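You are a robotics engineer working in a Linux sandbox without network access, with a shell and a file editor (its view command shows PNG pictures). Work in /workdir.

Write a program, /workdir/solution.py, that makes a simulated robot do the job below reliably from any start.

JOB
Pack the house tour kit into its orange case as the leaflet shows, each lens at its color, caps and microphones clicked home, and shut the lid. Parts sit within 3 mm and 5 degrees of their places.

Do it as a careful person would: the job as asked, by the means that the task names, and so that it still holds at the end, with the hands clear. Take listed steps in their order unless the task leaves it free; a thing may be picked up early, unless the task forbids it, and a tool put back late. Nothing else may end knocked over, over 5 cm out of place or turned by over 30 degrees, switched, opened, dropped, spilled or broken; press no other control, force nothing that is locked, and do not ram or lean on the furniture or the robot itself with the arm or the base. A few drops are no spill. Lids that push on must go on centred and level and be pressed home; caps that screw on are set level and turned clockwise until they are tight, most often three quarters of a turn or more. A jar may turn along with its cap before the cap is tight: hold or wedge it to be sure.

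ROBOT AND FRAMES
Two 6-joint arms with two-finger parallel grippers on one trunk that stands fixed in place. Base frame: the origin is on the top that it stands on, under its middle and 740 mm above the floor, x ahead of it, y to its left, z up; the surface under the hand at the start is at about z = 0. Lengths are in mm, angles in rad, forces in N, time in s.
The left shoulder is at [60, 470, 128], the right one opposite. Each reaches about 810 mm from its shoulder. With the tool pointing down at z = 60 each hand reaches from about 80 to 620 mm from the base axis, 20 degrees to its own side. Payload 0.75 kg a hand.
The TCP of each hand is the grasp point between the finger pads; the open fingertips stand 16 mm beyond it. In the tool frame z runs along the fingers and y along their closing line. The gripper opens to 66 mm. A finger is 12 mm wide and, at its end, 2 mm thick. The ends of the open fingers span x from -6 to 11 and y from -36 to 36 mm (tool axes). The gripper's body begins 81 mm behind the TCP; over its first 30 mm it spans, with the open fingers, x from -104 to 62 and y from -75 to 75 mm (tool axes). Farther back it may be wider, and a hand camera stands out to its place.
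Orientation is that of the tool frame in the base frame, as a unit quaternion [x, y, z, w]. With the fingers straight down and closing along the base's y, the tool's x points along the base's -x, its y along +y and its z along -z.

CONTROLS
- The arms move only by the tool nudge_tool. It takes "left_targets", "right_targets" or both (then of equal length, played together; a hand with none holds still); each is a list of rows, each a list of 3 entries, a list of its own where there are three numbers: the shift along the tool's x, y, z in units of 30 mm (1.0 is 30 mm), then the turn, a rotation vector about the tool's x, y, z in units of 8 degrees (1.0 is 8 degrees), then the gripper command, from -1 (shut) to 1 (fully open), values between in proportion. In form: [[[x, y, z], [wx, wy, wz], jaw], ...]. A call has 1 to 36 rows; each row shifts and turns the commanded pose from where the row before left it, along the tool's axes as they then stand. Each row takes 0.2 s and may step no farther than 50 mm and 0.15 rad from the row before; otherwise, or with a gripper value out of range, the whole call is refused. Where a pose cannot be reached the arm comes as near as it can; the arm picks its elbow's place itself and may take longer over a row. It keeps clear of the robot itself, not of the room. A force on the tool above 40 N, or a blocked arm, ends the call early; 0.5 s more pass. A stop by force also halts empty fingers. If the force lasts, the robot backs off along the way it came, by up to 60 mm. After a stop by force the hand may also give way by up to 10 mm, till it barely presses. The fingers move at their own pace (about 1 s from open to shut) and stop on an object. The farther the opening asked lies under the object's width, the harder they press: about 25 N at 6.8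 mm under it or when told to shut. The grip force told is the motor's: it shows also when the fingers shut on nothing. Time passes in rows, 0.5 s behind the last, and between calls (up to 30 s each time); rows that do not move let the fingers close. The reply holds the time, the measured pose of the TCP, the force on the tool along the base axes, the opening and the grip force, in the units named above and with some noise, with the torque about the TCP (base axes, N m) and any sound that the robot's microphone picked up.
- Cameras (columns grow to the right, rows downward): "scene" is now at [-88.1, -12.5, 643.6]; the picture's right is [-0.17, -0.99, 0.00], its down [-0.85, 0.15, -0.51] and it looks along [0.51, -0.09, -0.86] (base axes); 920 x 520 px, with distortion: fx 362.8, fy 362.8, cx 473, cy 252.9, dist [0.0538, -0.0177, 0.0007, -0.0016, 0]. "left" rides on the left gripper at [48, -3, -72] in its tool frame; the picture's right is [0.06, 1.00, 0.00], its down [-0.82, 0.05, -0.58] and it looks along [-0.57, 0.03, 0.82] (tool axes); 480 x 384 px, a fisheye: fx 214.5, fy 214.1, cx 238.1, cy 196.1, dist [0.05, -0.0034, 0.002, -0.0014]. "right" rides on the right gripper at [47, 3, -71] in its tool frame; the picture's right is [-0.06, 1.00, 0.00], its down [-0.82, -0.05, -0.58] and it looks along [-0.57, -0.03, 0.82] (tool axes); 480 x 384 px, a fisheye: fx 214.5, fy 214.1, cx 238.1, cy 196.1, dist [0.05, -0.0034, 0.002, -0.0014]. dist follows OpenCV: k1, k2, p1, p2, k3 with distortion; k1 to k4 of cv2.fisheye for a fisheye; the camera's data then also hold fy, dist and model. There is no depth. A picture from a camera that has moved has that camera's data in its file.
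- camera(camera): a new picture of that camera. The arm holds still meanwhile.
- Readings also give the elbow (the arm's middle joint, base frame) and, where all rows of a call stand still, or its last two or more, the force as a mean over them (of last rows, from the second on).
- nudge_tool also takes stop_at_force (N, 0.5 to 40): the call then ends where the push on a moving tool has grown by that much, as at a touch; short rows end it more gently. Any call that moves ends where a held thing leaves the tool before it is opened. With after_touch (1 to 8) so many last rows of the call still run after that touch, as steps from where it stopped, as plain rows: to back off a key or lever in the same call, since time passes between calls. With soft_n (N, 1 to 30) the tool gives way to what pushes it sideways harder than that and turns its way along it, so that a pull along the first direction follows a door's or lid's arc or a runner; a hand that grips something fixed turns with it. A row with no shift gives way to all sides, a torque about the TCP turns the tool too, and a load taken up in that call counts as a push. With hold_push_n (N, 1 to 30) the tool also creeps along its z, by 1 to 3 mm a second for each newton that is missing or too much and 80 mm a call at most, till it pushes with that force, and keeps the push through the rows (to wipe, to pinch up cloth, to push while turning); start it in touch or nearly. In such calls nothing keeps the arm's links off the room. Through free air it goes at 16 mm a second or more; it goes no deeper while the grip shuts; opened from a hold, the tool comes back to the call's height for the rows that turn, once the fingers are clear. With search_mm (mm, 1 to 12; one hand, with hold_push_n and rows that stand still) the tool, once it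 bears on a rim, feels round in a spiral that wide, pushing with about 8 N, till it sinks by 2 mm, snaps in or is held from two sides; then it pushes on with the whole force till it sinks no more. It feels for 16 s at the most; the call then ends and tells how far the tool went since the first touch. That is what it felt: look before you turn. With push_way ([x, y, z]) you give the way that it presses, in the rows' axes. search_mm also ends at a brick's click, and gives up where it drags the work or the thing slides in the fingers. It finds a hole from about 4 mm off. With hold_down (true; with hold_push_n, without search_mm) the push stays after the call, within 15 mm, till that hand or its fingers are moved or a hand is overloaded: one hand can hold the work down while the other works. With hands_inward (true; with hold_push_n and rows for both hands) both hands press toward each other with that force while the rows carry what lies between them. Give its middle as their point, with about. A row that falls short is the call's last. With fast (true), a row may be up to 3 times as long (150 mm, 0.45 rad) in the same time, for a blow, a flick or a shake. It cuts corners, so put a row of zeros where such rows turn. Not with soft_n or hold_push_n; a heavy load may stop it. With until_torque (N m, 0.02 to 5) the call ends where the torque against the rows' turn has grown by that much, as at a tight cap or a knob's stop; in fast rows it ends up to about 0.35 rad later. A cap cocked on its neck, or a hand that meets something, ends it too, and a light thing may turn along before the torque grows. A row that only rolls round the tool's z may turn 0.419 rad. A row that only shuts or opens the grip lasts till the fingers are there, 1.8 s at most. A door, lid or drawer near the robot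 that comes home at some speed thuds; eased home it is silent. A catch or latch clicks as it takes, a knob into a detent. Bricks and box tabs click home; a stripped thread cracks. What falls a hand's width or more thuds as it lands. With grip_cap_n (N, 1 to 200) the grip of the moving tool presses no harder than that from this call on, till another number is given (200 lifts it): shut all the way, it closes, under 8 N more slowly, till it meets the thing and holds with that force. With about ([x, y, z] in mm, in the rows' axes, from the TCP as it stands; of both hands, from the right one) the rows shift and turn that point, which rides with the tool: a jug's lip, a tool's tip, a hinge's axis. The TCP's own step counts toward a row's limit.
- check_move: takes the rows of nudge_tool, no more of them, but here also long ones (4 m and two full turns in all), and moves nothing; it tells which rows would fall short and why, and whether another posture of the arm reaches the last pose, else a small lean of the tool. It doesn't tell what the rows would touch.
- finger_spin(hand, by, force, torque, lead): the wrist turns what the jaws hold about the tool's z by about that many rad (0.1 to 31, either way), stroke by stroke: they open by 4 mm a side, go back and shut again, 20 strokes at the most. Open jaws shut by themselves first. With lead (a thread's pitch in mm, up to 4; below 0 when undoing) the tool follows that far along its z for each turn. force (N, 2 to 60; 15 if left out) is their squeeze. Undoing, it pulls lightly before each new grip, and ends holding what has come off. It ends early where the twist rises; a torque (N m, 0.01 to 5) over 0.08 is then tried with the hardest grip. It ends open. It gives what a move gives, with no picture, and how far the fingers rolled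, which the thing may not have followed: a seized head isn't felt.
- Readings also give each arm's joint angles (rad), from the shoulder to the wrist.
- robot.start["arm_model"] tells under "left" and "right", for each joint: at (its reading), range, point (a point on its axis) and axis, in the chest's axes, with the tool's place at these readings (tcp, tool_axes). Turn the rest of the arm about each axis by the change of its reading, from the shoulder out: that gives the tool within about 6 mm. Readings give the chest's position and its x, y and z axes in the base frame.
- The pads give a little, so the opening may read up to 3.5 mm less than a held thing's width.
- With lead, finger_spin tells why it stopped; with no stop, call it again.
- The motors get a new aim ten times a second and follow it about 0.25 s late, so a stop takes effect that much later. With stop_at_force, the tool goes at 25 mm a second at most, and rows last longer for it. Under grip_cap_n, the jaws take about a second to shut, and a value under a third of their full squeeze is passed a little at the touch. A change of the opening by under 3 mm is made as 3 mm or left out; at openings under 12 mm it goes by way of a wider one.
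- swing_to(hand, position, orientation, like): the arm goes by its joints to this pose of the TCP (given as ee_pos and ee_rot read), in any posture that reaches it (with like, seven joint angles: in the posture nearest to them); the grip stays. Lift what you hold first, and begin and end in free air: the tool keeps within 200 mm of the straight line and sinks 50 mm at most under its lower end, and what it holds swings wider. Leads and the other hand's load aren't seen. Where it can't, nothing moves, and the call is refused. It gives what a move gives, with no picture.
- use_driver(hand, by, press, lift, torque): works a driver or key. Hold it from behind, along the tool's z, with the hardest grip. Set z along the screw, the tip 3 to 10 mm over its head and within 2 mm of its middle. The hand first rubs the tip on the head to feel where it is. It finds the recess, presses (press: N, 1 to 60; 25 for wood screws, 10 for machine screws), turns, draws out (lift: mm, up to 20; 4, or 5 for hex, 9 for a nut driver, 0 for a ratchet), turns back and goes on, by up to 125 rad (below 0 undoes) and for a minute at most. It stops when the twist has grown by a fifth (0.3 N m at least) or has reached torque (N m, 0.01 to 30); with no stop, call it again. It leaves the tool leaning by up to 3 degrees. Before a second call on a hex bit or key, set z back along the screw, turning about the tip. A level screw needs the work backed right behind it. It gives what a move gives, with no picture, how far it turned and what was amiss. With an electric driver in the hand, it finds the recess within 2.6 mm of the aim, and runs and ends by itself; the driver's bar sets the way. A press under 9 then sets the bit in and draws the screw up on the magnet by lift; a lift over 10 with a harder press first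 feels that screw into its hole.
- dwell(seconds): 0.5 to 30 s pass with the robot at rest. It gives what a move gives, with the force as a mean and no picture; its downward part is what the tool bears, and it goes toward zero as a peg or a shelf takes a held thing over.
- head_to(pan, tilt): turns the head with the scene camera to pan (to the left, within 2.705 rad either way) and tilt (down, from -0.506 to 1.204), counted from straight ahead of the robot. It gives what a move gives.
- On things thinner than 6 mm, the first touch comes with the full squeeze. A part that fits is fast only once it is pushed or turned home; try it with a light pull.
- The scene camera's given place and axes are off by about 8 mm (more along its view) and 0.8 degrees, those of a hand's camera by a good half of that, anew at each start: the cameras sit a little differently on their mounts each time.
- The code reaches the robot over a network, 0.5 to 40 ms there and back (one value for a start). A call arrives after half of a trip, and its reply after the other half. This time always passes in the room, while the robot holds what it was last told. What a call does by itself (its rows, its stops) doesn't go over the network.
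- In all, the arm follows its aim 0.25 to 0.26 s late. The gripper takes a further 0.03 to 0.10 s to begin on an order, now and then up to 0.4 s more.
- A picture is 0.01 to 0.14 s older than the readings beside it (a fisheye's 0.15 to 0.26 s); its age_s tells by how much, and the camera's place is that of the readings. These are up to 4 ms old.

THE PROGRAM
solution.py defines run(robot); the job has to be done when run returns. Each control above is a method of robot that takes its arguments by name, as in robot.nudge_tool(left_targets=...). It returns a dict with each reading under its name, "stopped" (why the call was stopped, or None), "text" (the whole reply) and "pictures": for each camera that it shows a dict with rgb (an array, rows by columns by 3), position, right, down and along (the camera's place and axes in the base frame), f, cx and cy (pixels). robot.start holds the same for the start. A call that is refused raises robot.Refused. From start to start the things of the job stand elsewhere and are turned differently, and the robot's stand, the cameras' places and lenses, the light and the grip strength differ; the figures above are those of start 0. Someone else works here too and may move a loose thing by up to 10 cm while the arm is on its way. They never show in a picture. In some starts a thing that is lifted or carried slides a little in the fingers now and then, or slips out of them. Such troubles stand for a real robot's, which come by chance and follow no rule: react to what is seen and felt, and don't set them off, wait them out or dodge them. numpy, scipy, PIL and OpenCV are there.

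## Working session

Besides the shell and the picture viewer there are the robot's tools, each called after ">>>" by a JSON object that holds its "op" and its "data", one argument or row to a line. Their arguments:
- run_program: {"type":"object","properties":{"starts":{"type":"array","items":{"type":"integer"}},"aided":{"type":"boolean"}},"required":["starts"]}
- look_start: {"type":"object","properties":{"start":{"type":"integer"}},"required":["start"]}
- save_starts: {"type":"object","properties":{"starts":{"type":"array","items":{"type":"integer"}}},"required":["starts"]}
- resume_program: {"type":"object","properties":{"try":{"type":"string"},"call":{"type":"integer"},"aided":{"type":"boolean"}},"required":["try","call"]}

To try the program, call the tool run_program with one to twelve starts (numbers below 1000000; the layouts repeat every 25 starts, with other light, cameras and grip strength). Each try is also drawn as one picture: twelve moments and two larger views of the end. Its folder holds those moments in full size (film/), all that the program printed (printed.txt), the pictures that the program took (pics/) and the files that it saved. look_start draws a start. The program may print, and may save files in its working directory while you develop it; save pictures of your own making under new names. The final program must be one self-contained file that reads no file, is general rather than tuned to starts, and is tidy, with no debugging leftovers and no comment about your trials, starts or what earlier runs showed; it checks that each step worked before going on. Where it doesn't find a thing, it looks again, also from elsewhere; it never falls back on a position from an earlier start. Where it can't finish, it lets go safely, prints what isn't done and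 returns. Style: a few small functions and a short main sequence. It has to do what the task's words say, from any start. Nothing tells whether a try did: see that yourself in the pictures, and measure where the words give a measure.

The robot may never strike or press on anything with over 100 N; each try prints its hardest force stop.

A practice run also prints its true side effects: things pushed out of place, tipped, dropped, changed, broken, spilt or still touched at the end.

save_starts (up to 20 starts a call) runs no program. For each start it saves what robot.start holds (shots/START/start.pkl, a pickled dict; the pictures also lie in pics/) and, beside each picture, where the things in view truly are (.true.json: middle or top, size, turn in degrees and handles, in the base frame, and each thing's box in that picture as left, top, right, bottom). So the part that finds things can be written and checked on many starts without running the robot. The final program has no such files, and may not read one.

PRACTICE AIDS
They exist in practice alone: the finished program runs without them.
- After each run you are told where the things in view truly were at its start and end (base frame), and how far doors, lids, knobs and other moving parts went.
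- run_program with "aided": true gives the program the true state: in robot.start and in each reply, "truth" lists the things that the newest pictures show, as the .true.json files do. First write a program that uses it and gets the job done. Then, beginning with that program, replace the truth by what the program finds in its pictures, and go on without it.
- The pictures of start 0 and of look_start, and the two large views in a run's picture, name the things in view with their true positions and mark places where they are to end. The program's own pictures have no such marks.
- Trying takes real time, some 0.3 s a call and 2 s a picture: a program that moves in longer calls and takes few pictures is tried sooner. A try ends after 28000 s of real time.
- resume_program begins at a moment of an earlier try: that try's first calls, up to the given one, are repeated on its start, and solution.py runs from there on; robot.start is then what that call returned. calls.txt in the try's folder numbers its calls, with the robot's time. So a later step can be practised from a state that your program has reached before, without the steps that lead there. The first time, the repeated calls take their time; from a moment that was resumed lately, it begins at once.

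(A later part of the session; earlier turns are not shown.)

```bash
cd /workdir && cat src/55_room.py src/60_calibration.py src/70_bench.py
```

```text
# ---------------------------------------------------------------- keeping clear

def finger_balls():
    balls = []
    for back in (1, 4, 8, 13, 19, 26, 35, 46, 60, 75):
        radius = 1.2 + 0.2 * back
        for x in np.linspace(-2.2 - 0.37 * back + radius, 9.6 + 0.2 * back - radius, 3 if back < 15 else 2):
            balls.append((x, 1.2 + 0.27 * back, 16.5 - back, radius))
    return np.array(balls)


# Balls (x, y, z, radius) round the robot's links, each in its link's frame.
FINGER = finger_balls()
UPPER_ARM, FOREARM = grid([0], [0], (190, 245, 300), [50]), grid([0], [0], np.arange(0, 251, 50), [45])
HAND = np.vstack([balls_in((-33, -79, -113), (33, 79, -79), 17), balls_in((-108, -23, -127), (-20, 23, -79), 23),
                  [(47, 0, -82, 22), (0, 0, -130, 48), (0, 0, -165, 48), (0, 0, -200, 48)]])
LEAST_GAPS = np.r_[np.full(len(UPPER_ARM) + len(FOREARM), 12),
                   (0.08 * length(np.vstack([HAND, FINGER, FINGER])[:, :3] - PINCH)).clip(1, 8), 24]


def hand_balls(tool, opening):
    """The frames and the balls of the hand and of its two fingers."""
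    return [(tool, HAND), (tool @ shift(y=opening / 2), FINGER), (tool @ shift(y=-opening / 2), FINGER * (1, -1, 1, 1))]


def held_balls(arm):
    """Balls along the edges of the part in an arm's hand, in the tool frame."""
    points = np.vstack([solid.edges[::5, :3] for solid in arm.held.shape.solids])
    return np.c_[apply(arm.hold, points), np.ones(len(points))]


class Obstacles:
    """The solids of some bodies as rounded boxes, and the table at its height."""

    def __init__(self, bodies, table=0.0):
        self.table = table
        solids = [(body.pose @ solid.middle, solid) for body in bodies for solid in body.shape.solids]
        self.frames = inverse(np.array([middle for middle, _ in solids]))
        self.radii = np.array([solid.radius for _, solid in solids])
        self.halves = np.array([solid.half for _, solid in solids]) - np.outer(self.radii, (1, 1, 0))

    def distances(self, points, chosen=slice(None)):
        beyond = np.maximum(abs(apply(self.frames[chosen], points)) - self.halves[chosen, None], 0)
        sideways = np.maximum(np.hypot(beyond[..., X], beyond[..., Y]) - self.radii[chosen, None], 0)
        return np.hypot(sideways, beyond[..., Z])

    def gaps(self, frames, balls):
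        """How far each ball stays clear (up to 50 mm) with its frame at each of the poses."""
        middle = balls[:, :3].mean(0, keepdims=True)
        extent = (length(balls[:, :3] - middle) + balls[:, 3]).max()
        centres = apply(frames, balls[:, :3])
        nearest = centres[..., Z] - self.table
        for solid, near in enumerate(self.distances(apply(frames, middle)[:, 0]) < extent + 50):
            if near.any():
                distances = self.distances(centres[near].reshape(-1, 3), [solid])
                nearest[near] = np.minimum(nearest[near], distances.reshape(-1, len(balls)))
        return np.minimum(nearest - balls[:, 3], 50)

    def arm_gaps(self, arm, joints, opening, laden=False):
        """How far each ball of an arm, and of its load if laden, stays clear in each of the postures."""
        upper, fore, tool = arm_frames(arm.sign, joints)
        groups = [(upper, UPPER_ARM), (fore, FOREARM), *hand_balls(tool, opening)] + ([(tool, held_balls(arm))] if laden else [])
        return np.column_stack([*(self.gaps(*group) for group in groups), 3 * guard_gaps(arm, joints, opening)])

    def room(self, arm, tools, opening):
        """For each pose of the tool, how many times over the arm keeps its least gaps; 0 out of reach."""
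        joints = arm.joints_for(tools)
        reached = ~np.isnan(joints).any(1)
        room = np.zeros(len(tools))
        if reached.any():
            gaps = self.arm_gaps(arm, joints[reached], np.broadcast_to(opening, len(tools))[reached])
            room[reached] = (gaps / LEAST_GAPS).min(1).clip(0, 3)
        return room


MAST = Body("mast", Shape(Prism(circle(92), 0, 47, None), Prism(circle(66), 47, 92, None),
                          Prism(circle(40), 0, 500, None, frame=shift(z=60) @ turn(Y, -17 * DEG))), np.eye(4))
ARM_FOOT = Shape(Prism(circle(206), 0, 18, None), Prism(circle(140), 0, 150, None),
                 Prism(rectangle(130, 100, -130), 0, 70, None))
FIXED = [MAST, *(Body("arm's foot", ARM_FOOT, shift(60, y)) for y in (-470, 470))]
PARKED_ARM = Shape(Prism(rectangle(520, 170, 100), 230, 560, None))
# The zones round the robot's own body that its controller keeps the hand out of, going by the readings.
BODY_GUARD = Obstacles([Body("guard", Shape(
    *(Prism(circle(224, 64, y), -50, 86, None) for y in (-470, 470)),
    *(Prism(circle(138, 60, y), -50, 105, None) for y in (-470, 470)), Prism(circle(112), -50, 52, None),
    Prism(circle(78, -2), 0, 500, None, frame=shift(z=60) @ turn(Y, -17 * DEG))), np.eye(4))], -np.inf)
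UPPER_ARM_GUARD = Obstacles([Body("guard", Shape(Prism(rectangle(74, 102, -3), -20, 330, None)), np.eye(4))], -np.inf)


def guard_gaps(arm, joints, opening):
    """How far the hand stays clear of the controller's zones in each of the postures."""
    upper, _, tool = arm_frames(arm.sign, joints - arm.offsets)
    return np.min([zones.gaps(*group).min(1) for zones, hand in ((BODY_GUARD, tool), (UPPER_ARM_GUARD, inverse(upper) @ tool))
                   for group in hand_balls(hand, opening)], 0)


def waypoints(arm, joints):
    """Postures above this one, and drawn back from it, that a way round things may lead through."""
    tool = arm_frames(arm.sign, joints)[2]
    lifted = arm.joints_for(shift(z=np.array([20, 45, 80, 130, 190])) @ tool)
    drawn_back = [np.r_[joints[0], posture, joints[5]] for posture in
                  ((0.2, 1.45, 0, 1.4), (0.0, 1.3, 0, 1.75), (-0.2, 1.9, 0, 1.4), PARKED[1:5])]
    halfway = [(joints + posture) / 2 for posture in drawn_back]
    raised = joints - grid((0, 0.3), (0.2, 0.45, 0.75), [0], [0], [0], [0])
    raised = raised[(raised - arm.offsets > JOINT_LOW).all(1)]
    return [joints, *lifted[~np.isnan(lifted).any(1)], *raised, *halfway, *drawn_back]


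def find_way(arm, goal, obstacles, margin):
    """Joint angles that lead to the goal margin clear of the obstacles, less near the two ends."""
    start, laden = arm.joints, arm.held is not None
    at_ends = obstacles.arm_gaps(arm, np.array([start, goal]), arm.opening, laden)
    checked = {}

    def is_clear(one, other):
        key = one.tobytes() + other.tobytes()
        if key not in checked:
            postures = np.linspace(one, other, 2 + int(effort(one, other) / 14))
            tips = origin(arm_frames(arm.sign, np.vstack([postures, start, goal]))[2])
            away = length(tips[:-2, None] - tips[-2:])[..., None]
            needed = (0.7 * at_ends - 1 + 0.12 * away).min(1).clip(None, margin)
            checked[key] = (obstacles.arm_gaps(arm, postures, arm.opening, laden) >= needed).all()
        return checked[key]

    def step_out(joints):
        steps = shift(*grid((-35, 0, 35), (-35, 0, 35), (35, 0)).T) @ arm_frames(arm.sign, joints)[2]
        postures = np.vstack([arm.joints_for(steps), joints + 0.15 * (PARKED - joints) * (0, 1, 1, 1, 1, 0)])
        postures = postures[~np.isnan(postures).any(1)]
        crowding = np.exp(-obstacles.arm_gaps(arm, postures, arm.opening, laden) / 12).sum(1)
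        return next((posture for posture in postures[crowding.argsort()] if is_clear(joints, posture)), joints)

    outward, inward = [start], [goal]
    for _ in range(6):
        first, last = outward[-1], inward[0]
        pairs = itertools.product(waypoints(arm, first), waypoints(arm, last))
        for one, other in sorted(pairs, key=lambda p: effort(first, p[0]) + effort(*p) + effort(p[1], last)):
            if is_clear(first, one) and is_clear(other, last) and is_clear(one, other):
                way = [*outward, one, other, *inward]
                return [posture for posture, after in zip(way[1:], way[2:]) if (posture != after).any()] + [goal]
        outward, inward = [*outward, step_out(first)], [step_out(last), *inward]
    raise Setback(f"no free way for the {arm.side} arm")


def leaning_hands(leans, step=30):
    """Orientations of the tool: every spin about its own axis, at these leans (degrees) to every side."""
    lean, side, spin = grid(leans, range(0, 360, step), range(0, 360, step)).T * DEG
    distinct = (lean > 0) | (side == 0)
    return (turn(Z, side) @ turn(Y, lean) @ turn(Z, spin) @ DOWN)[distinct]


def lean_of(tool):
    return np.arccos(-tool[..., Z, Z].clip(-1, 1))
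# ---------------------------------------------------------------- calibration

ANY_WAY = (20, 20, 15, 0.08, 0.08, 0.08)


def finger_outline(opening):
    edges = np.vstack([edge_samples(*ends, np.zeros(3), np.zeros(3), spacing=1.5) for ends in FINGER_EDGES])
    points = finger_points(edges[:, :3], opening).reshape(-1, 3)
    return points, np.vstack([edges[:, 3:6], edges[:, 3:6] * (1, -1, 1)])


class FingerView:
    """A hand camera's picture as evidence of where the camera sits on the hand."""

    def __init__(self, picture, opening):
        self.picture = picture
        self.points, self.along = finger_outline(opening)

    def seen_from(self, mount):
        """The fingers' edge points and directions, placed as the picture would see them."""
        placed = self.picture.pose @ inverse(mount)
        return apply(placed, self.points), rotate(placed, self.along)

    def match(self, mount, reach):
        self.found, self.normal, self.strength = self.picture.nearest_edges(*self.seen_from(mount), reach)
        return self

    def gaps(self, mount):
        pixels = self.picture.project(self.seen_from(mount)[0])
        return dot(pixels - self.found, self.normal) * np.minimum(self.strength / 8, 1)


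def fit_mount(views, mount):
    """The camera's pose on the hand that puts the fingers where the views show them."""
    shifts = grid(np.arange(-10, 11), np.arange(-10, 11), np.arange(-18, 19, 2))
    mounts = mount @ shift(*shifts.T)
    contrast = sum(view.picture.contrast(*(each[:, ::5] for each in view.seen_from(mounts)), masked=False)
                   for view in views)
    six = np.r_[shifts[contrast.argmax()], 0, 0, 0]
    for reach in (4, 3, 2, 2):
        for view in views:
            view.match(mount @ twist(six), reach)
        six = solve(lambda six: np.concatenate([view.gaps(mount @ twist(six)) for view in views]),
                    (5, 5, 8, 0.006, 0.006, 0.006), six, 0.5)
    return mount @ twist(six)


def see_foam(picture, case_pose, blockers):
    """The case's pose according to a picture of its foam, and how well the picture bears it out."""
    pivot, steps = case_pose @ shift(z=FOAM), np.arange(-30, 31, 4)
    twists = grid(steps, steps, (-20, -10, 0, 10, 20), [0], [0], np.arange(-7.5, 8, 2.5) * DEG)
    guess = search_edges(picture, FOAM_TOP, case_pose, pivot, twists, blockers)
    return fit_edges(picture, FOAM_TOP, case_pose, pivot, ANY_WAY, blockers, guess, (6, 5, 4, 3, 3, 2, 2))


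def adjust(arms, case, sightings):
    """Fit the joints' offsets, the cameras' mounts and the case's pose to the sightings.

    A sighting is an arm, its readings, the case's pose in the camera's frame and a FingerView.
    """
    def unpack(values):
        mounts = [arm.mount @ twist(six) for arm, six in zip(arms, values[12:24].reshape(2, 6))]
        return values[:12].reshape(2, 6), mounts, case.pose @ shift(*values[24:26]) @ turn(Z, values[26])

    def misfit(values):
        offsets, mounts, case_pose = unpack(values)
        gaps = []
        for arm, readings, seen, fingers in sightings:
            i = arms.index(arm)
            camera = arm_frames(arm.sign, readings + offsets[i])[2] @ mounts[i]
            gaps += [untwist(inverse(case_pose) @ camera @ seen) / (0.4, 0.4, 0.6, 0.003, 0.003, 0.002),
                     fingers.gaps(mounts[i]) / 1.5]
        return np.concatenate(gaps)

    spread = np.r_[[0.015, 0.015, 0.015, 0.05, 0.05, 0.05] * 2, [1, 1, 1, 0.006, 0.006, 0.006] * 2, 20, 20, 0.05]
    values = np.r_[arms[0].offsets, arms[1].offsets, np.zeros(15)]
    for outlier in (np.inf, 3.0):
        values = solve(misfit, spread, values, outlier, 3)
    worst = abs(misfit(values)).max()
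    offsets, mounts, case.pose = unpack(values)
    for arm, own_offsets, mount in zip(arms, offsets, mounts):
        arm.offsets, arm.mount = own_offsets, mount
    return worst
# ---------------------------------------------------------------- the bench: what is where

TABLE = grid(np.arange(-60, 631, 30), np.arange(-540, 541, 30), [12])
WALL_BEHIND_LEAFLET = 200.0


class Bench:
    """The robot, and all that is known of the things round it."""

    def __init__(self, robot):
        self.robot = robot
        self.arms = [Arm(robot, "left"), Arm(robot, "right")]
        self.case, self.leaflet, self.wall = Body("case", CASE), Body("leaflet", LEAFLET), Body("wall", WALL)
        self.lid_angle = LID_OPEN
        self.loose, self.filled = [], []        # the parts on the table, and the places that hold theirs
        self.scene_camera = None                # its pose, once that is corrected
        self.doubt = np.ones(len(TABLE))        # how likely a part was overlooked at each spot

    @property
    def lid(self):
        return Body("lid", LID, lid_pose(self.case.pose, self.lid_angle))

    @property
    def empty(self):
        return [place for place in PLACES if place not in self.filled]

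    @property
    def packed(self):
        return [Body(place.kind.name, place.kind.shape, self.case.pose @ seat_of(place)) for place in self.filled]

    def imagined(self, case_pose, lid_angle):
        """The bench as it would be with the case, or its lid, elsewhere."""
        other = copy.copy(self)
        other.case, other.lid_angle = Body("case", CASE, case_pose), lid_angle
        return other

    def bodies(self, without=()):
        things = [*FIXED, self.case, self.lid, self.leaflet, self.wall, *self.packed, *self.loose]
        return [thing for thing in things if thing not in without]

    def obstacles(self, arm, without=()):
        other = Body("other arm", PARKED_ARM, shift(60, 470 * arm.sign))
        return Obstacles([*self.bodies(without), other])

    def park(self, arm):
        if effort(arm.joints, PARKED) > 90:
            arm.follow(find_way(arm, PARKED, self.obstacles(arm), 35))

    def travel(self, arm, goal, margin=25):
        """Take a hand to a posture, with the other arm out of the way."""
        if np.isnan(goal).any():
            raise Setback(f"the {arm.side} arm cannot reach")
        self.park(self.arms[arm is self.arms[0]])
        arm.follow(find_way(arm, goal, self.obstacles(arm), margin))

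    def overview(self):
        """A picture of the whole table, with both arms out of the way."""
        for arm in self.arms:
            self.park(arm)
        return Picture(self.robot.camera(camera="scene")["pictures"]["scene"], self.scene_camera)

    def viewpoints(self, arm, point, distances, leans, margin, cost):
        """Costs and postures, cheapest first, in which the hand's camera has a free view of a point."""
        tools = shift(*point) @ leaning_hands(leans)[:, None] @ shift(-25, 0, -np.array(distances, float))
        tools = tools.reshape(-1, 4, 4)
        joints = arm.joints_for(tools)
        costs = cost(tools, joints)
        obstacles = self.obstacles(arm)
        screens = [*FIXED, self.lid, self.leaflet] + [self.case] * int(point[Z] < FOAM - 5)
        for i in np.argsort(costs)[:np.isfinite(costs).sum()]:
            eye = origin(tools[i] @ arm.mount)
            if (not any(body.hides(np.array([point]), eye, 9)[0] for body in screens)
                    and obstacles.arm_gaps(arm, joints[[i]], OPEN).min() >= margin):
                yield costs[i], joints[i]

    def take_stock(self, picture, sought=None):
        """Bring the loose parts up to date with a picture; gives which spots of the table it shows."""
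        colours = Colours(picture, self.bodies(self.loose))
        around = grid((-3, 0, 3), (-3, 0, 3), [0])[None]
        self.loose = [part for part in self.loose if colours.bare(part.centre + around)[0].mean() < 0.7]
        for part in self.loose:
            if not part.checked and length(part.centre - picture.eye) < 320:
                quality, pose = colours.refine(part.shape, part.pose, 20, 1.5, 0)
                part.pose = pose if quality > 0.8 else part.pose
        kinds = list(dict.fromkeys(place.kind for place in self.empty))
        found = find_parts(picture, self.bodies(), kinds, sought)
        say('stock', len(self.loose), [(p.name, round(float(p.quality), 2), true_err(p)) for p in found])  #DBG
        self.loose += [part for part in found if not any(part.overlaps(other, picture.eye) for other in self.loose)]
        return colours.sample(TABLE[None])[1][0] > 0.5


# ---------------------------------------------------------------- getting to know the bench

def see_leaflet(bench, picture):
    bench.leaflet.pose = find_leaflet(picture, [*FIXED, bench.case, bench.lid])
    bench.wall.pose = shift(bench.leaflet.pose[X, 3] + WALL_BEHIND_LEAFLET) @ turn(Z, -90 * DEG)
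    say('leaflet', origin(bench.leaflet.pose))  #DBG


def see_fixtures(bench):
    """Park the arms, and find the case, the leaflet and the wall; gives the picture that shows them."""
    for arm in bench.arms:
        arm.follow([arm.joints - (0, 0.35, 0, 0, 0, 0), PARKED], rest=0)
        arm.reset_aim()
    for pan, tilt in ((0.0, 1.05), (0.15, 0.95), (-0.15, 0.95)):
        bench.robot.head_to(pan=pan, tilt=tilt)
        picture = bench.overview()
        quality, bench.case.pose = find_case(picture)
        say('case', quality, origin(bench.case.pose))  #DBG
        if quality > 0.5:
            see_leaflet(bench, picture)
            return picture
    raise Setback("the open case is nowhere to be seen")


def foam_view(bench, arm, visited, sure):
    """A posture with a view of the foam, unlike those visited; a cautious one unless the arm is sure."""
    def cost(tools, joints):
        if not visited:
            return lean_of(tools) * 300 + effort(arm.joints, joints) / 5
        novelty = np.min([length((joints - old) * (6, 4, 4, 2, 2, 1)) for old in visited], 0)
        return effort(arm.joints, joints) / 400 - novelty

    for x in np.roll((0, -50, 50), -len(visited)):
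        spot = origin(bench.case.pose @ shift(x, -10, FOAM))
        for _, joints in bench.viewpoints(arm, spot, (90, 140, 190) if sure else (170, 210), (0, 15, 30, 45),
                                          30 if sure else 45, cost):
            return joints
    raise Setback(f"the {arm.side} hand has no view of the case")


def calibrate(bench):
    """Look at the foam from several sides with each hand, and calibrate the arms by it."""
    sightings = []
    for arm in bench.arms:
        visited, good = [], 0
        while good < 6 and len(visited) < 10:
            visited.append(foam_view(bench, arm, visited, good > 1))
            bench.travel(arm, visited[-1], 30 if good > 1 else 45)
            picture = arm.look()
            if not good:
                arm.mount = fit_mount([FingerView(picture, arm.opening)], arm.mount)
                picture = arm.look()
            pose, share = see_foam(picture, bench.case.pose, [bench.lid])
            if share > 0.7:
                good += 1
                sightings.append((arm, arm.readings, inverse(picture.pose) @ pose,
                                  FingerView(picture, arm.opening).match(arm.mount, 3)))
                worst = adjust(bench.arms, bench.case, sightings)
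                say(arm.side, round(share, 2), round(worst, 1), np.round(arm.offsets / DEG, 2))  #DBG
                if worst > 15:
                    raise Setback("the views of the case disagree")
        if good < 4:
            raise Setback(f"the {arm.side} hand's camera does not show the case")


def get_ready(bench):
    """Find everything on the table, and calibrate the arms and the scene camera."""
    picture = see_fixtures(bench)
    seen = bench.case.pose
    calibrate(bench)
    seen, _ = fit_edges(picture, FOAM_TOP, bench.case.pose, picture.pose, (8, 8, 10, 0.014, 0.014, 0.014),
                        [bench.lid], seen, (3, 2, 2))
    bench.scene_camera = picture.pose = bench.case.pose @ inverse(seen) @ picture.pose
    see_leaflet(bench, picture)
    bench.doubt = 1 - 0.9 * bench.take_stock(picture)


def survey(bench, sought):
    """Look over the whole table again, for things that have moved."""
    picture = bench.overview()
    quality, pose = find_case(picture)
    if quality > 0.5 and corner_shift(CASE, pose, bench.case.pose) > 12:
        bench.case.pose = pose
    bench.doubt = np.maximum(bench.doubt, 0.3 - 0.2 * bench.take_stock(picture, sought))


def look_at(bench, spot, facing):
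    """A picture of a spot of the table from close by, onto faces with this normal; None if there is no view."""
    choices = []
    for arm in bench.arms:
        def cost(tools, joints):
            aslant = np.maximum(0.45 - abs(unit(origin(tools @ arm.mount) - spot) @ facing), 0)
            return (effort(arm.joints, joints) / 4 + 150 * lean_of(tools) + 2 * length(origin(tools) - spot)
                    + 1500 * aslant + 20 * np.maximum(85 - tools[:, Z, 3], 0))

        views = bench.viewpoints(arm, spot, (85, 125, 180, 250), (0, 20, 40, 60), 22, cost)
        choices += [(*view, arm) for view in itertools.islice(views, 1)]
    if choices:
        _, joints, arm = min(choices, key=lambda choice: choice[0])
        bench.travel(arm, joints)
        return arm.look()


def inspect(bench, sighting, sought):
    """Look at a part that was sighted: at what it really is, where it lies and which way it faces."""
    spot, facing = sighting.centre, np.eye(3)[Z] if sighting.kind.round else sighting.pose[:3, Y]
    picture = look_at(bench, spot, facing)
    sighting.checked = True
    if picture:
        bench.loose.remove(sighting)
        bench.take_stock(picture, sought)
        for part in bench.loose:
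            if length(part.centre - spot) < 35:
                part.quality, part.pose = find_facing(Colours(picture, bench.bodies([part])), part)
                part.checked = part.kind.round or abs(part.pose[:3, Y] @ facing) > 0.7
                say('inspected', part.name, round(part.quality, 2), true_err(part))  #DBG


def search(bench, sought):
    """Look at the spot, or the sighting, where a part of a kind is most likely to have been overlooked."""
    doubt = bench.doubt * (Obstacles(bench.bodies()).distances(TABLE).min(0) > 10)
    doubt = (length(TABLE[:, None] - TABLE) < 70) @ doubt * (doubt > 0)
    unchecked = [part for part in bench.loose if not part.checked]
    if unchecked and doubt.max() < 2.5:
        return inspect(bench, min(unchecked, key=lambda part: part.quality), sought)
    spot = TABLE[doubt.argmax()]
    bench.doubt[length(TABLE - spot) < 35] = 0
    picture = look_at(bench, spot, np.eye(3)[Z])
    say('search', spot, doubt.max(), bool(picture))  #DBG
    if picture:
        bench.doubt[bench.take_stock(picture, sought) & (length(TABLE - spot) < 150)] = 0


def find(bench, kind):
    """A loose part of a kind, seen from close by; looks again, and from elsewhere, until one is found."""
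    surveyed = False
    for _ in range(50):
        sightings = [part for part in bench.loose if part.kind is kind]
        if sightings:
            part = max(sightings, key=lambda part: (part.checked, part.quality))
            if part.checked:
                return part
            inspect(bench, part, kind)
        elif surveyed:
            search(bench, kind)
        else:
            survey(bench, kind)
            surveyed = True
    raise Failure(f"no {kind.name} is to be found")
```

```bash
cd /workdir && cat src/75_planning.py
```

```text
# ---------------------------------------------------------------- choosing grips

HOVER = 40.0                            # height above a grip from which the hand looks and comes down
SPREAD = 12.0                           # how much wider than a part the fingers open
# The grip is the tool's pose in the part's frame. The target is the part's pose on the table or,
# if the move packs it, in its seat.
Move = collections.namedtuple("Move", "arm part width opening grip hover target packs")


def tool_costs(bench, arm, tools, openings, heights, without=()):
    """What it costs to have the tool at each pose, and at the heights above it; inf where it cannot be."""
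    obstacles, room = bench.obstacles(arm, without), np.full(len(tools), 3.0)
    for height in heights:
        free = room > 0.25
        room[free] = np.minimum(room[free], obstacles.room(arm, shift(z=height) @ tools[free],
                                                           np.broadcast_to(openings, len(tools))[free]))
    joints = arm.joints_for(tools) - arm.offsets
    cramped = np.maximum(1 - np.minimum(joints - JOINT_LOW, JOINT_HIGH - joints) / 0.2, 0).sum(1)
    costs = lean_of(tools) ** 2 * 3 + 3 / room.clip(0.25) + 8 * (1 - room).clip(0) + 2 * cramped + abs(joints[:, 5]) / 10
    costs += sum(3 * (effort(joints + arm.offsets, posture) < 90) for posture in arm.shunned)
    return np.where(room > 0.25, costs, np.inf)


def grip_costs(bench, part, poses, heights):
    """For the part at each pose: what each arm's each grip costs, and with which spin.

    Both results are arrays of poses by arms by grips.
    """
    kind = part.kind
    tools = poses[:, None, None] @ kind.spins[:, None] @ kind.grips
    fitting = (abs(tools[..., Z, Y]) < 0.2) & (lean_of(tools) < 62 * DEG) & (kind.awkwardness < 5)
    openings = np.broadcast_to(np.minimum(kind.widths + SPREAD, OPEN), fitting.shape)
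    itself = Obstacles([Body(kind.name, kind.shape, np.eye(4))], -np.inf)
    for height in (0, 9, 18):
        hand = hand_balls(((inverse(poses) @ shift(z=height))[:, None, None] @ tools)[fitting], openings[fitting])
        fitting[fitting] = np.min([itself.gaps(*group).min(1) for group in hand], 0) > 2
    costs = np.full((2,) + fitting.shape, np.inf)
    for arm, cost in zip(bench.arms, costs):
        cost[fitting] = tool_costs(bench, arm, tools[fitting], openings[fitting], heights, [part])
    return costs.min(2).swapaxes(0, 1), costs.argmin(2).swapaxes(0, 1)


def free_spots(bench, part, count):
    """Free spots on the table where a part can be put down: so many for each arm, and for both."""
    spots = grid(np.arange(50, 500, 20), np.arange(-460, 461, 20), [10])
    obstacles = Obstacles(bench.bodies([part]))
    gaps = np.minimum(obstacles.distances(spots).min(0), obstacles.distances(spots + (0, 0, 130)).min(0) - 50)
    unseen = (length(spots[:, None] - TABLE[bench.doubt > 0.5]) < 50).any(1)
    crowding = np.maximum(part.kind.size.max() / 2 + 60 - gaps, 0) * 6 + 300 * unseen
    left, right = (length(spots - (60, y, 10)) for y in (470, -470))
    askew = np.maximum(0.45 * (470 - abs(spots[:, Y])) + 60 - spots[:, X], 0) * 3
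    chosen = []
    for wish in (abs(left - 340) + abs(spots[:, Y] - 300), abs(right - 340) + abs(spots[:, Y] + 300),
                 3 * np.maximum(left, right)):
        costs = crowding + askew + wish + 1000 * (gaps < part.kind.size.max() / 2 + 15)
        for _ in range(count):
            chosen.append(spots[costs.argmin()])
            costs[length(spots - chosen[-1]) < 70] = np.inf
    return np.array(chosen)[:, :2]


def table_stops(bench, part, count):
    """Poses in which a part can be put down, and how unsteady it would be in each."""
    kind = part.kind
    rests = np.vstack([turn(Z, np.arange(0, 1 if kind.stands_round(rest) else 360, 45) * DEG) @ rest
                       for rest in kind.rests])
    stops = (shift(*free_spots(bench, part, count).T)[:, None] @ rests).reshape(-1, 4, 4)
    rolls = kind.round & (abs(stops[:, Z, Z]) < 0.9)
    return stops, (apply(stops, kind.middle[None])[:, 0, Z] / kind.size.min()) ** 2 / 2 + 6 * rolls


def picking_costs(bench, part):
    return grip_costs(bench, part, part.pose[None], (0, HOVER))


def placing_costs(bench, part, place):
    seat = bench.case.pose @ seat_of(place, 4)
    return grip_costs(bench, part, seat[None], (0, place.depth, place.depth + 26))


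def fetching_move(bench, part):
    """A move that only gets a part out of a tight spot; the fingers meet it askew and turn it as they shut."""
    kind, middle = part.kind, apply(part.pose, part.kind.middle[None])[0]
    pinch = shift(*middle[:2], max(2 * middle[Z] - 12, 6))
    tools = pinch @ leaning_hands((0, 10, 20, 30, 40, 45, 50, 55, 60), 15) @ inverse(AT_PINCH)
    across = abs(rotate(inverse(part.pose), tools[:, :3, Y])) * (kind.size < 60)
    if kind.round:
        across[:, X] = length(across[:, :2])
    skews, widths = np.arccos(across.max(1).clip(0.6, 1)), kind.size[across.argmax(1)]
    openings = np.minimum(widths / np.cos(skews) + 16 * np.tan(skews) + SPREAD, OPEN)
    upright = np.flatnonzero((skews < 46 * DEG) & (abs(tools[:, Z, Y]) < 0.5))
    costs = np.array([tool_costs(bench, arm, tools[upright], openings[upright], (0, 13, 26)) for arm in bench.arms])
    costs += (8 * skews + 12 * abs(tools[:, Z, Y]) + widths / 20)[upright]
    which, best = np.unravel_index(costs.argmin(), costs.shape)
    arm, best = bench.arms[which], upright[best]
    grip = inverse(part.pose) @ tools[best]
    stops = shift(*free_spots(bench, part, 2).T)[:, None] @ turn(Z, np.arange(0, 360, 30) * DEG)
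    stops = stops.reshape(-1, 4, 4) @ shift(*-middle[:2]) @ part.pose
    onward = tool_costs(bench, arm, stops @ grip, openings[best], (0, HOVER), [part])
    if np.isinf(costs.min() + onward.min()):
        raise Setback(f"no hand can get at the {part.name}")
    return Move(arm, part, widths[best], openings[best], grip, 26.0, stops[onward.argmin()], False)


def next_move(bench, part, place):
    """The first move of the cheapest way to pack a part, by way of the table where that is needed."""
    kind = part.kind
    (here, here_spins), (onward, spins) = picking_costs(bench, part), placing_costs(bench, part, place)
    if np.isinf(onward.min()):
        raise Setback(f"no hand can reach the place of the {part.name}")
    if np.isinf(here.min()):
        return fetching_move(bench, part)
    poses, total = seat_of(place)[None], here + 2 * onward + kind.awkwardness
    for count, bearable in ((1, 14), (4, 40)):
        if total.min() < bearable:
            break
        stops, unsteadiness = table_stops(bench, part, count)
        at_stops, stop_spins = grip_costs(bench, part, stops, (0, HOVER))
        at_stops += 2 + unsteadiness[:, None, None]
        cheapest = 2 * onward[0]
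        for _ in range(3):
            from_stops = at_stops + (at_stops + cheapest + kind.awkwardness).min((1, 2), keepdims=True)
            cheapest = np.minimum(cheapest, from_stops.min(0))
        total = np.vstack([total, here + from_stops + kind.awkwardness])
        poses, spins = np.vstack([poses, stops]), np.vstack([spins, stop_spins])
    if np.isinf(total.min()):
        return fetching_move(bench, part)
    target, arm, grip = np.unravel_index(total.argmin(), total.shape)
    spin, width = kind.spins[here_spins[0, arm, grip]], kind.widths[grip]
    pose = poses[target] @ kind.spins[spins[target, arm, grip]] @ inverse(spin)
    return Move(bench.arms[arm], part, width, width + SPREAD, spin @ kind.grips[grip], HOVER, pose, target == 0)
```

```bash
cd /workdir && cat src/80_handling.py src/83_sliding.py src/85_lid.py src/90_main.py
```

```text
# ---------------------------------------------------------------- handling the parts

# Where a part is offered to its place, try by try: in mm along the pads and across them.
OFFERS = [(0, 0), (0, 0), (1.2, 0), (-1.2, 0), (0, 1.2), (0, -1.2), (2.4, 0), (-2.4, 0)]


def examine(bench, arm, part):
    """Fix the pose of a loose part by a picture from just above it."""
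    picture, others = arm.look(), bench.bodies([part])
    quality, pose = Colours(picture, others).refine(part.shape, part.pose, 20, 1.0,
                                                    7.5 * (not part.kind.stands_round(part.pose)))
    pose, share = fit_on_table(picture, part, pose, others)
    moved, part.pose = corner_shift(part.shape, pose, part.pose), pose
    say('examine', round(quality, 2), round(share, 2), round(moved, 1), true_err(part))  #DBG
    if quality < 0.6 or share < 0.4 or moved > 12:
        raise Setback(f"the {part.name} is not where it was seen")


def check_hold(arm):
    if arm.opening < arm.held_width - 4:
        raise Setback(f"the {arm.held.name} has slipped out")


def see_case(bench, arm):
    """Correct the case's pose by a picture of a hand's camera."""
    picture, known = arm.look(), bench.case.pose
    blockers = [bench.lid, *bench.packed] + ([Body("held", arm.held.shape, arm.tool @ arm.hold)] if arm.held else [])
    level = shift(*origin(known)[:2]) @ turn(Z, np.arctan2(known[Y, X], known[X, X]))
    pivot, best = shift(*origin(arm.tool)[:2], FOAM), Match(0, known)
    for reach, step, turns in ((0, 1, [0]), (9, 1.5, (-1.5, 0, 1.5)), (36, 2.5, np.arange(-12, 13, 2))):
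        steps = np.arange(-reach, reach + 0.1, step)
        twists = grid(steps, steps, [0], [0], [0], np.array(turns) * DEG)
        guess = search_edges(picture, FOAM_TOP, known, pivot, twists, blockers)
        pose, share = fit_edges(picture, FOAM_TOP, level, pivot, (30, 30, 3, 0.005, 0.005, 0.2), blockers, guess,
                                (4, 3, 2, 2))
        say('  case', reach, round(share, 2), origin(pose) - origin(known))  #DBG
        best = best_of([best, Match(share, pose)])
        if reach and best.quality > 0.85:
            break
    if best.quality < 0.5:
        raise Setback("the case is not where it was seen")
    bench.case.pose = best.pose


def take(bench, move):
    """Pick a part up with the planned grip."""
    arm, part = move.arm, move.part
    arm.grip(move.opening)
    bench.travel(arm, arm.joints_for(shift(z=move.hover) @ part.pose @ move.grip))
    part.checked = False
    examine(bench, arm, part)
    goal = part.pose @ move.grip
    above = min(apply(part.pose, part.shape.corners)[:, Z].max() + 7 - (goal @ AT_PINCH)[Z, 3], move.hover - 15)
    arm.home_in(shift(z=above) @ goal, PINCH, 1.2)
    arm.sink(goal[Z, 3], 7, 4.5)
    off = untwist(inverse(arm.tool @ AT_PINCH) @ goal @ AT_PINCH)
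    width = arm.grip(0) if length(off[:3]) < 5 else 0
    say('grip', move.width, width, off * (1, 1, 1, 57, 57, 57))  #DBG
    if not move.width - 5 < width < max(move.width + 2, move.opening - SPREAD):
        let_go(arm, move.opening, move.hover)
        raise Setback(f"the grip missed the {part.name}")
    bench.loose.remove(part)
    arm.held, arm.held_width = part, min(width, move.width)
    arm.hold = AT_PINCH @ twist(off * (1, 0, 1, 0, 1, 0)) @ inverse(move.grip @ AT_PINCH)
    arm.rise(move.hover)
    check_hold(arm)


def let_go(arm, opening, height=HOVER):
    """Open the fingers and lift the hand."""
    arm.held = None
    arm.grip(opening)
    arm.rise(height)


def put_down(bench, arm, target):
    """Set the part in the hand on the table."""
    part, goal = arm.held, target @ inverse(arm.hold)
    bench.travel(arm, arm.joints_for(shift(z=HOVER) @ goal))
    arm.home_in(shift(z=9) @ goal, origin(arm.hold), 3.0)
    arm.sink(goal[Z, 3] - 8, 4, 2.0)
    check_hold(arm)
    say('put down', (arm.tool @ arm.hold)[:3, 3] - origin(target))  #DBG
    part.pose = target
    bench.loose.append(part)
    let_go(arm, arm.opening + SPREAD + 3)


def set_aside(bench, arm):
    """Put the part in the hand down wherever the hand can."""
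    part = arm.held
    stops, unsteadiness = table_stops(bench, part, 2)
    if part.kind.round:
        stops, unsteadiness = (stops[:, None] @ part.kind.spins).reshape(-1, 4, 4), np.repeat(unsteadiness, 24)
    costs = unsteadiness + tool_costs(bench, arm, stops @ inverse(arm.hold), arm.opening + SPREAD, (4, HOVER))
    if np.isinf(costs.min()):
        raise Setback(f"there is nowhere to put the {part.name}")
    put_down(bench, arm, stops[costs.argmin()])


def insert(bench, arm, place, seat):
    """Put the part in the hand into its place, feeling for the rim; tells whether it went all the way home."""
    def over_rim(height, along=0.0, across=0.0):
        tool = bench.case.pose @ shift(z=place.depth + height) @ seat @ inverse(arm.hold)
        return shift(*along * np.cross(tool[:3, Y], (0, 0, 1)) + across * tool[:3, Y]) @ tool

    bench.travel(arm, arm.joints_for(over_rim(30)), 20)
    see_case(bench, arm)
    for offer in OFFERS:
        if tool_costs(bench, arm, over_rim(0)[None], arm.opening, (0, 18))[0] == np.inf:
            break
        arm.slide(over_rim(17, *offer))
        check_hold(arm)
        see_case(bench, arm)
        arm.home_in(over_rim(5, *offer), origin(arm.hold), 0.5)
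        say('OFFER', offer, rel(bench.case.pose, arm.tool @ arm.hold, seat) - (0, 0, place.depth, 0, 0, 0), true_rel(arm, seat))  #DBG
        clicks, bottom = arm.clicks, over_rim(-place.depth)[Z, 3]
        arm.sink(bottom - 4, 6)
        if arm.clicks > clicks or arm.tool[Z, 3] - bottom < place.depth / 2 - 0.5:
            say('IN', rel(bench.case.pose, arm.tool @ arm.hold, seat) - (0, 0, place.depth, 0, 0, 0), true_rel(arm, seat))  #DBG
            if arm.clicks == clicks and (place.clicks or arm.tool[Z, 3] - bottom > 1.5):
                arm.sink(bottom - 8, 18 if place.clicks else 9)
            left, snapped = arm.tool[Z, 3] - bottom, arm.clicks > clicks
            say('BOTTOM', round(left, 1), snapped, true_rel(arm, seat))  #DBG
            check_hold(arm)
            let_go(arm, arm.held_width + SPREAD)
            return snapped if place.clicks else left < 3
        say('MISSED', rel(bench.case.pose, arm.tool @ arm.hold, seat) - (0, 0, place.depth, 0, 0, 0), true_rel(arm, seat))  #DBG
        arm.rise(over_rim(17)[Z, 3] - arm.tool[Z, 3])
    raise Setback(f"the {place.kind.name} does not go in")


def press_home(bench, place):
    """Push a part home with the shut fingertips."""
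    top = bench.case.pose @ seat_of(place, place.kind.size[Z]) @ shift(z=1.5)
    tools = shift(*origin(top)) @ leaning_hands((0, 10, 20, 30, 40)) @ inverse(AT_PINCH)
    costs = np.array([tool_costs(bench, arm, tools, 0, (8, HOVER)) for arm in bench.arms])
    if np.isinf(costs.min()):
        raise Setback(f"no hand can press the {place.kind.name} home")
    which, best = np.unravel_index(costs.argmin(), costs.shape)
    arm, goal = bench.arms[which], inverse(bench.case.pose) @ tools[best]
    bench.travel(arm, arm.joints_for(shift(z=HOVER) @ bench.case.pose @ goal), 20)
    see_case(bench, arm)
    arm.grip(0)
    goal, clicks = bench.case.pose @ goal, arm.clicks
    arm.home_in(shift(z=place.depth / 2 + 6) @ goal, PINCH, 1.2)
    arm.sink(goal[Z, 3] - 10, 30 if place.clicks else 8, 3.5)
    left, snapped = arm.tool[Z, 3] - goal[Z, 3], arm.clicks > clicks
    say('PRESSED', round(left, 1), snapped)  #DBG
    arm.rise(HOVER)
    if not snapped and left > 3:
        raise Setback(f"the {place.kind.name} does not go home")


def sits_in(bench, arm, place):
    """Whether a picture of a hand's camera shows a part in a place."""
    picture, seat = arm.look(), bench.case.pose @ seat_of(place)
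    pose, share = fit_edges(picture, place.kind.shape, seat, seat, (1, 1, 2, 0.01, 0.01, 0.01),
                            [bench.case, bench.lid, *bench.packed], reaches=(4, 3, 2))
    say('SITS', round(share, 2), origin(inverse(seat) @ pose), true_rel(arm, seat_of(place), Part(place.kind, 1, seat)))  #DBG
    return share > 0.4
# ---------------------------------------------------------------- making room by sliding the case

CASE_BALLS = np.pad(np.vstack([solid.edges[::7, :3] for solid in OPEN_CASE.solids[:2]]), ((0, 0), (0, 1)))
HANDLE_DEPTH = 9.0                      # how far the fingertips go into an empty pocket
EASY, TIGHT, HOPELESS = 5.0, 11.0, 40.0                 # costs of a grip


def hardship(bench, task):
    """What the best grip costs to pick a loose part up, or to put one into a place."""
    if isinstance(task, Part):
        costs = picking_costs(bench, task)[0] + task.kind.awkwardness
    else:
        costs = placing_costs(bench, Part(task.kind, 1, None), task)[0] + task.kind.awkwardness
    return min(costs.min(), HOPELESS)


def free_ways(bench):
    """Rows of poses along which the case can slide without touching anything, the shortest first."""
    steps = np.arange(-150, 151, 25)
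    ends = grid(steps, steps, np.arange(-45, 46, 15) * DEG)
    others = Obstacles([*FIXED, bench.leaflet, bench.wall, *bench.loose], -np.inf)
    for end in sorted(ends, key=lambda end: length(end * (1, 1, 120))):
        x, y, yaw = np.linspace(0, end, 10).T
        way = bench.case.pose @ shift(x, y) @ turn(Z, yaw)
        gaps = others.gaps(way, CASE_BALLS).min(1)
        if gaps.min() >= min(gaps[0] - 1, 10):
            yield length(end * (1, 1, 120)), way


def case_handle(bench, way):
    """The arm, its pose in the case's frame and the empty pocket's length, to slide the case along a way."""
    lean, spin = grid((0, 10, 20, -10), (90, -90)).T * DEG
    best, handle = np.inf, None
    for arm, place in itertools.product(bench.arms, bench.empty):
        if place.kind in (LIGHT, CHARGER, CAMERA):
            hands = shift(place.x, place.y, FOAM - HANDLE_DEPTH) @ turn(X, lean) @ turn(Z, spin) @ DOWN
            hands = hands @ inverse(AT_PINCH)
            costs = np.max([tool_costs(bench.imagined(pose, LID_OPEN), arm, pose @ hands, OPEN - 12,
                                       (HANDLE_DEPTH + 5, HOVER)) for pose in way[::3]], 0)
            costs += np.hypot(place.x, place.y) / 50
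            if costs.min() < min(best, 2 * TIGHT):
                best, handle = costs.min(), (arm, hands[costs.argmin()], place.kind.size[X] + 1)
    return handle


def slide_case(bench, way, arm, hand, pocket):
    """Spread the fingers in an empty pocket, and slide the case along a way."""
    motion = inverse(way[0]) @ way[1:]
    arm.grip(pocket - 25)
    bench.travel(arm, arm.joints_for(shift(z=HOVER) @ bench.case.pose @ hand), 20)
    see_case(bench, arm)
    goal = bench.case.pose @ hand
    arm.home_in(shift(z=HANDLE_DEPTH + 6) @ goal, PINCH, 1.0)
    arm.sink(goal[Z, 3], 7, 4.0)
    if arm.tool[Z, 3] > goal[Z, 3] + 4:
        raise Setback("the fingers missed the pocket")
    try:
        spread = arm.grip(OPEN)
        say('spread', pocket, spread, arm.force - arm.unloaded)  #DBG
        for pose in bench.case.pose @ motion:
            arm.follow([arm_joints(arm.sign, pose @ hand)], 8.0, rest=0)
            bench.case.pose = pose
            say('  slide', origin(arm.tool) - origin(pose @ hand), arm.opening, np.array(bench.robot.last[arm.side + '_wrist_force']))  #DBG
    finally:
        let_go(arm, pocket - 25)
    see_case(bench, arm)
    say('slid', untwist(inverse(way[-1]) @ bench.case.pose) * (1, 1, 1, 57, 57, 57))  #DBG


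def roomier_spot(bench, part, place):
    """The arguments of slide_case that make room to pack a part and hinder no other; None if there is no need or no way."""
    needs = [hardship(bench, task) for task in (part, place)]
    if max(needs) < TIGHT:
        return None
    others = [task for task in (*bench.empty, *bench.loose) if task not in (part, place)]
    allowed = [0, 0] + [max(hardship(bench, task), EASY) for task in others]
    best, plan = sum(needs) - 3, None
    for distance, way in free_ways(bench):
        cost, moved = distance / 120, bench.imagined(way[-1], LID_OPEN)
        for task, allowance in zip((part, place, *others), allowed):
            if cost < best:
                cost += max(hardship(moved, task) - allowance, 0)
        if cost < best and (handle := case_handle(bench, way)):
            best, plan = cost, (way, *handle)
    return plan
# ---------------------------------------------------------------- the lid

TAB = shift(0, -194, 20)                # in the lid's frame; the fingers pinch it from both ends
TAB_PIVOT = shift(3.5, 0, 11)           # the point of the tool frame that stays on the tab


def lid_sweep(bench, angles):
    """The arm and its tool's poses that best carry the tab through the lid's angles, its lean changing evenly."""
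    leans = np.arange(-75, 76, 7.5) * DEG
    first, last, spin = grid(leans, leans, np.array([90, -90]) * DEG).T
    tabs = origin(lid_pose(bench.case.pose, angles) @ TAB)
    hands = bench.case.pose @ turn(X, np.linspace(first, last, len(angles))) @ turn(Z, spin) @ DOWN
    hands[..., :3, 3] = tabs[:, None]
    tools, costs, resting = hands @ inverse(TAB_PIVOT), np.zeros((2, len(spin))), bench.lid_angle
    for i, bench.lid_angle in enumerate(angles):
        for arm, cost in zip(bench.arms, costs):
            heights = (0, 30) if i in (0, len(angles) - 1) else (0,)
            free = np.isfinite(cost)
            cost[free] = np.maximum(cost[free], tool_costs(bench, arm, tools[i, free], OPEN, heights))
    bench.lid_angle = resting
    costs += 2 * abs(last - first + angles[-1] - angles[0])
    if np.isinf(costs.min()):
        return None
    which, best = np.unravel_index(costs.argmin(), costs.shape)
    say('sweep', which, costs.min(), first[best] / DEG, last[best] / DEG)  #DBG
    return bench.arms[which], tools[:, best]


def shut_lid(bench):
    """Pinch the lid's tab, ease the lid down and press it shut."""
    for lowest in (3, 10, 17, 25, 35, 50, 70):
        angles = np.linspace(bench.lid_angle, lowest * DEG, 22)
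        if sweep := lid_sweep(bench, angles):
            break
    else:
        raise Setback("no hand can swing the lid")
    arm, tools = sweep
    say('lowest', lowest)  #DBG
    arm.grip(OPEN)
    bench.travel(arm, arm.joints_for(shift(z=30) @ tools[0]))
    lid = bench.lid.pose
    seen, share = fit_edges(arm.look(), LID, lid, lid @ TAB, (4, 4, 4, 0.01, 0.01, 0.01), reaches=(8, 6, 4, 3, 2))
    off = (origin(seen @ TAB) - origin(lid @ TAB)) * (share > 0.35)
    say('lid', share, off)  #DBG
    tools = shift(*np.outer(off, angles / angles[0])) @ tools
    arm.home_in(shift(z=10) @ tools[0], origin(TAB_PIVOT), 1.5)
    arm.sink(tools[0, Z, 3], 6, 4.0)
    width = arm.grip(0)
    say('tab', width)  #DBG
    arm.look()  #DBG
    if not 55 < width < 62:
        let_go(arm, OPEN, 30)
        raise Setback("the grip missed the lid's tab")
    clicks = arm.clicks
    for stretch in np.array_split(tools[1:], 3):
        arm.follow(arm_joints(arm.sign, stretch), 10.0, rest=1)
        say('lid', origin(arm.tool) - origin(stretch[-1]), arm.opening)  #DBG
    bench.lid_angle = 0.0
    if lowest == 3 and arm.clicks == clicks:
        arm.sink(tools[-1, Z, 3] - 22, 14)
    say('lid end', origin(inverse(bench.case.pose) @ arm.tool @ TAB_PIVOT), arm.opening)  #DBG
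    let_go(arm, OPEN, 30)
    if arm.clicks == clicks:
        raise Failure("the lid did not click shut")
# ---------------------------------------------------------------- the job

def recover(bench):
    """After a setback: park the arms, and put down what the hands hold."""
    for arm in bench.arms:
        if effort(arm.joints, PARKED) > 90:
            arm.shunned.append(arm.joints)
            with contextlib.suppress(Setback):
                arm.rise(30)
            bench.park(arm)
            arm.reset_aim()
        if arm.held and arm.grip(0) < arm.held_width - 4:
            arm.held = None
        if arm.held:
            survey(bench, None)
            set_aside(bench, arm)


def persist(bench, step, *arguments, tries=6):
    """Do a step, again after each setback."""
    for attempt in range(tries):
        try:
            if attempt:
                recover(bench)
            return step(bench, *arguments)
        except (Setback, bench.robot.Refused) as setback:
            reason = str(setback)
            print(f"Setback: {reason}.")
    raise Failure(reason)


def pack(bench, place):
    """Bring a part to its place, changing the grip or the hand on the table where that is needed."""
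    for _ in range(5):
        part = find(bench, place.kind)
        if plan := roomier_spot(bench, part, place):
            say('SLIDE', untwist(inverse(plan[0][0]) @ plan[0][-1]) * (1, 1, 1, 57, 57, 57), plan[1].side, plan[3])  #DBG
            slide_case(bench, *plan)
        move = next_move(bench, part, place)
        say('MOVE', place.kind.name, move.arm.side, move.width, 'packs' if move.packs else 'via' if move.hover == HOVER else 'FETCH', round(lean_of(move.part.pose @ move.grip) / DEG), bench.robot.t)  #DBG
        take(bench, move)
        if move.packs:
            break
        put_down(bench, move.arm, move.target)
        part.checked = move.hover == HOVER
    else:
        raise Setback(f"the {place.kind.name} was only moved about")
    home = insert(bench, move.arm, place, move.target)
    if not sits_in(bench, move.arm, place):
        raise Setback(f"the {place.kind.name} does not sit in its place")
    bench.filled.append(place)
    if not home:
        persist(bench, press_home, place, tries=3)


def withdraw(bench):
    """Put down what the hands hold, and park the arms."""
    if any(arm.held for arm in bench.arms):
        recover(bench)
    for arm in bench.arms:
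        bench.park(arm)


def run(robot):
    bench = Bench(robot)
    try:
        persist(bench, get_ready, tries=3)
        for place in PLACES:
            if place.clicks and not any(other.x == place.x or (other.kind is CHARGER and place.kind is MIC) for other in bench.filled): continue  #DBG
            try: persist(bench, pack, place); continue  #DBG
            except Failure as failure: print('FAILED', place.kind.name, failure); persist(bench, withdraw); continue  #DBG
            persist(bench, pack, place)
        persist(bench, shut_lid, tries=3)
        persist(bench, withdraw)
    except Failure as failure:
        left = [place.kind.name for place in bench.empty]
        print(f"Not done: {failure}. The lid is not shut; still to be packed: {', '.join(left) or 'nothing'}.")
        with contextlib.suppress(Failure):
            persist(bench, withdraw, tries=2)
```

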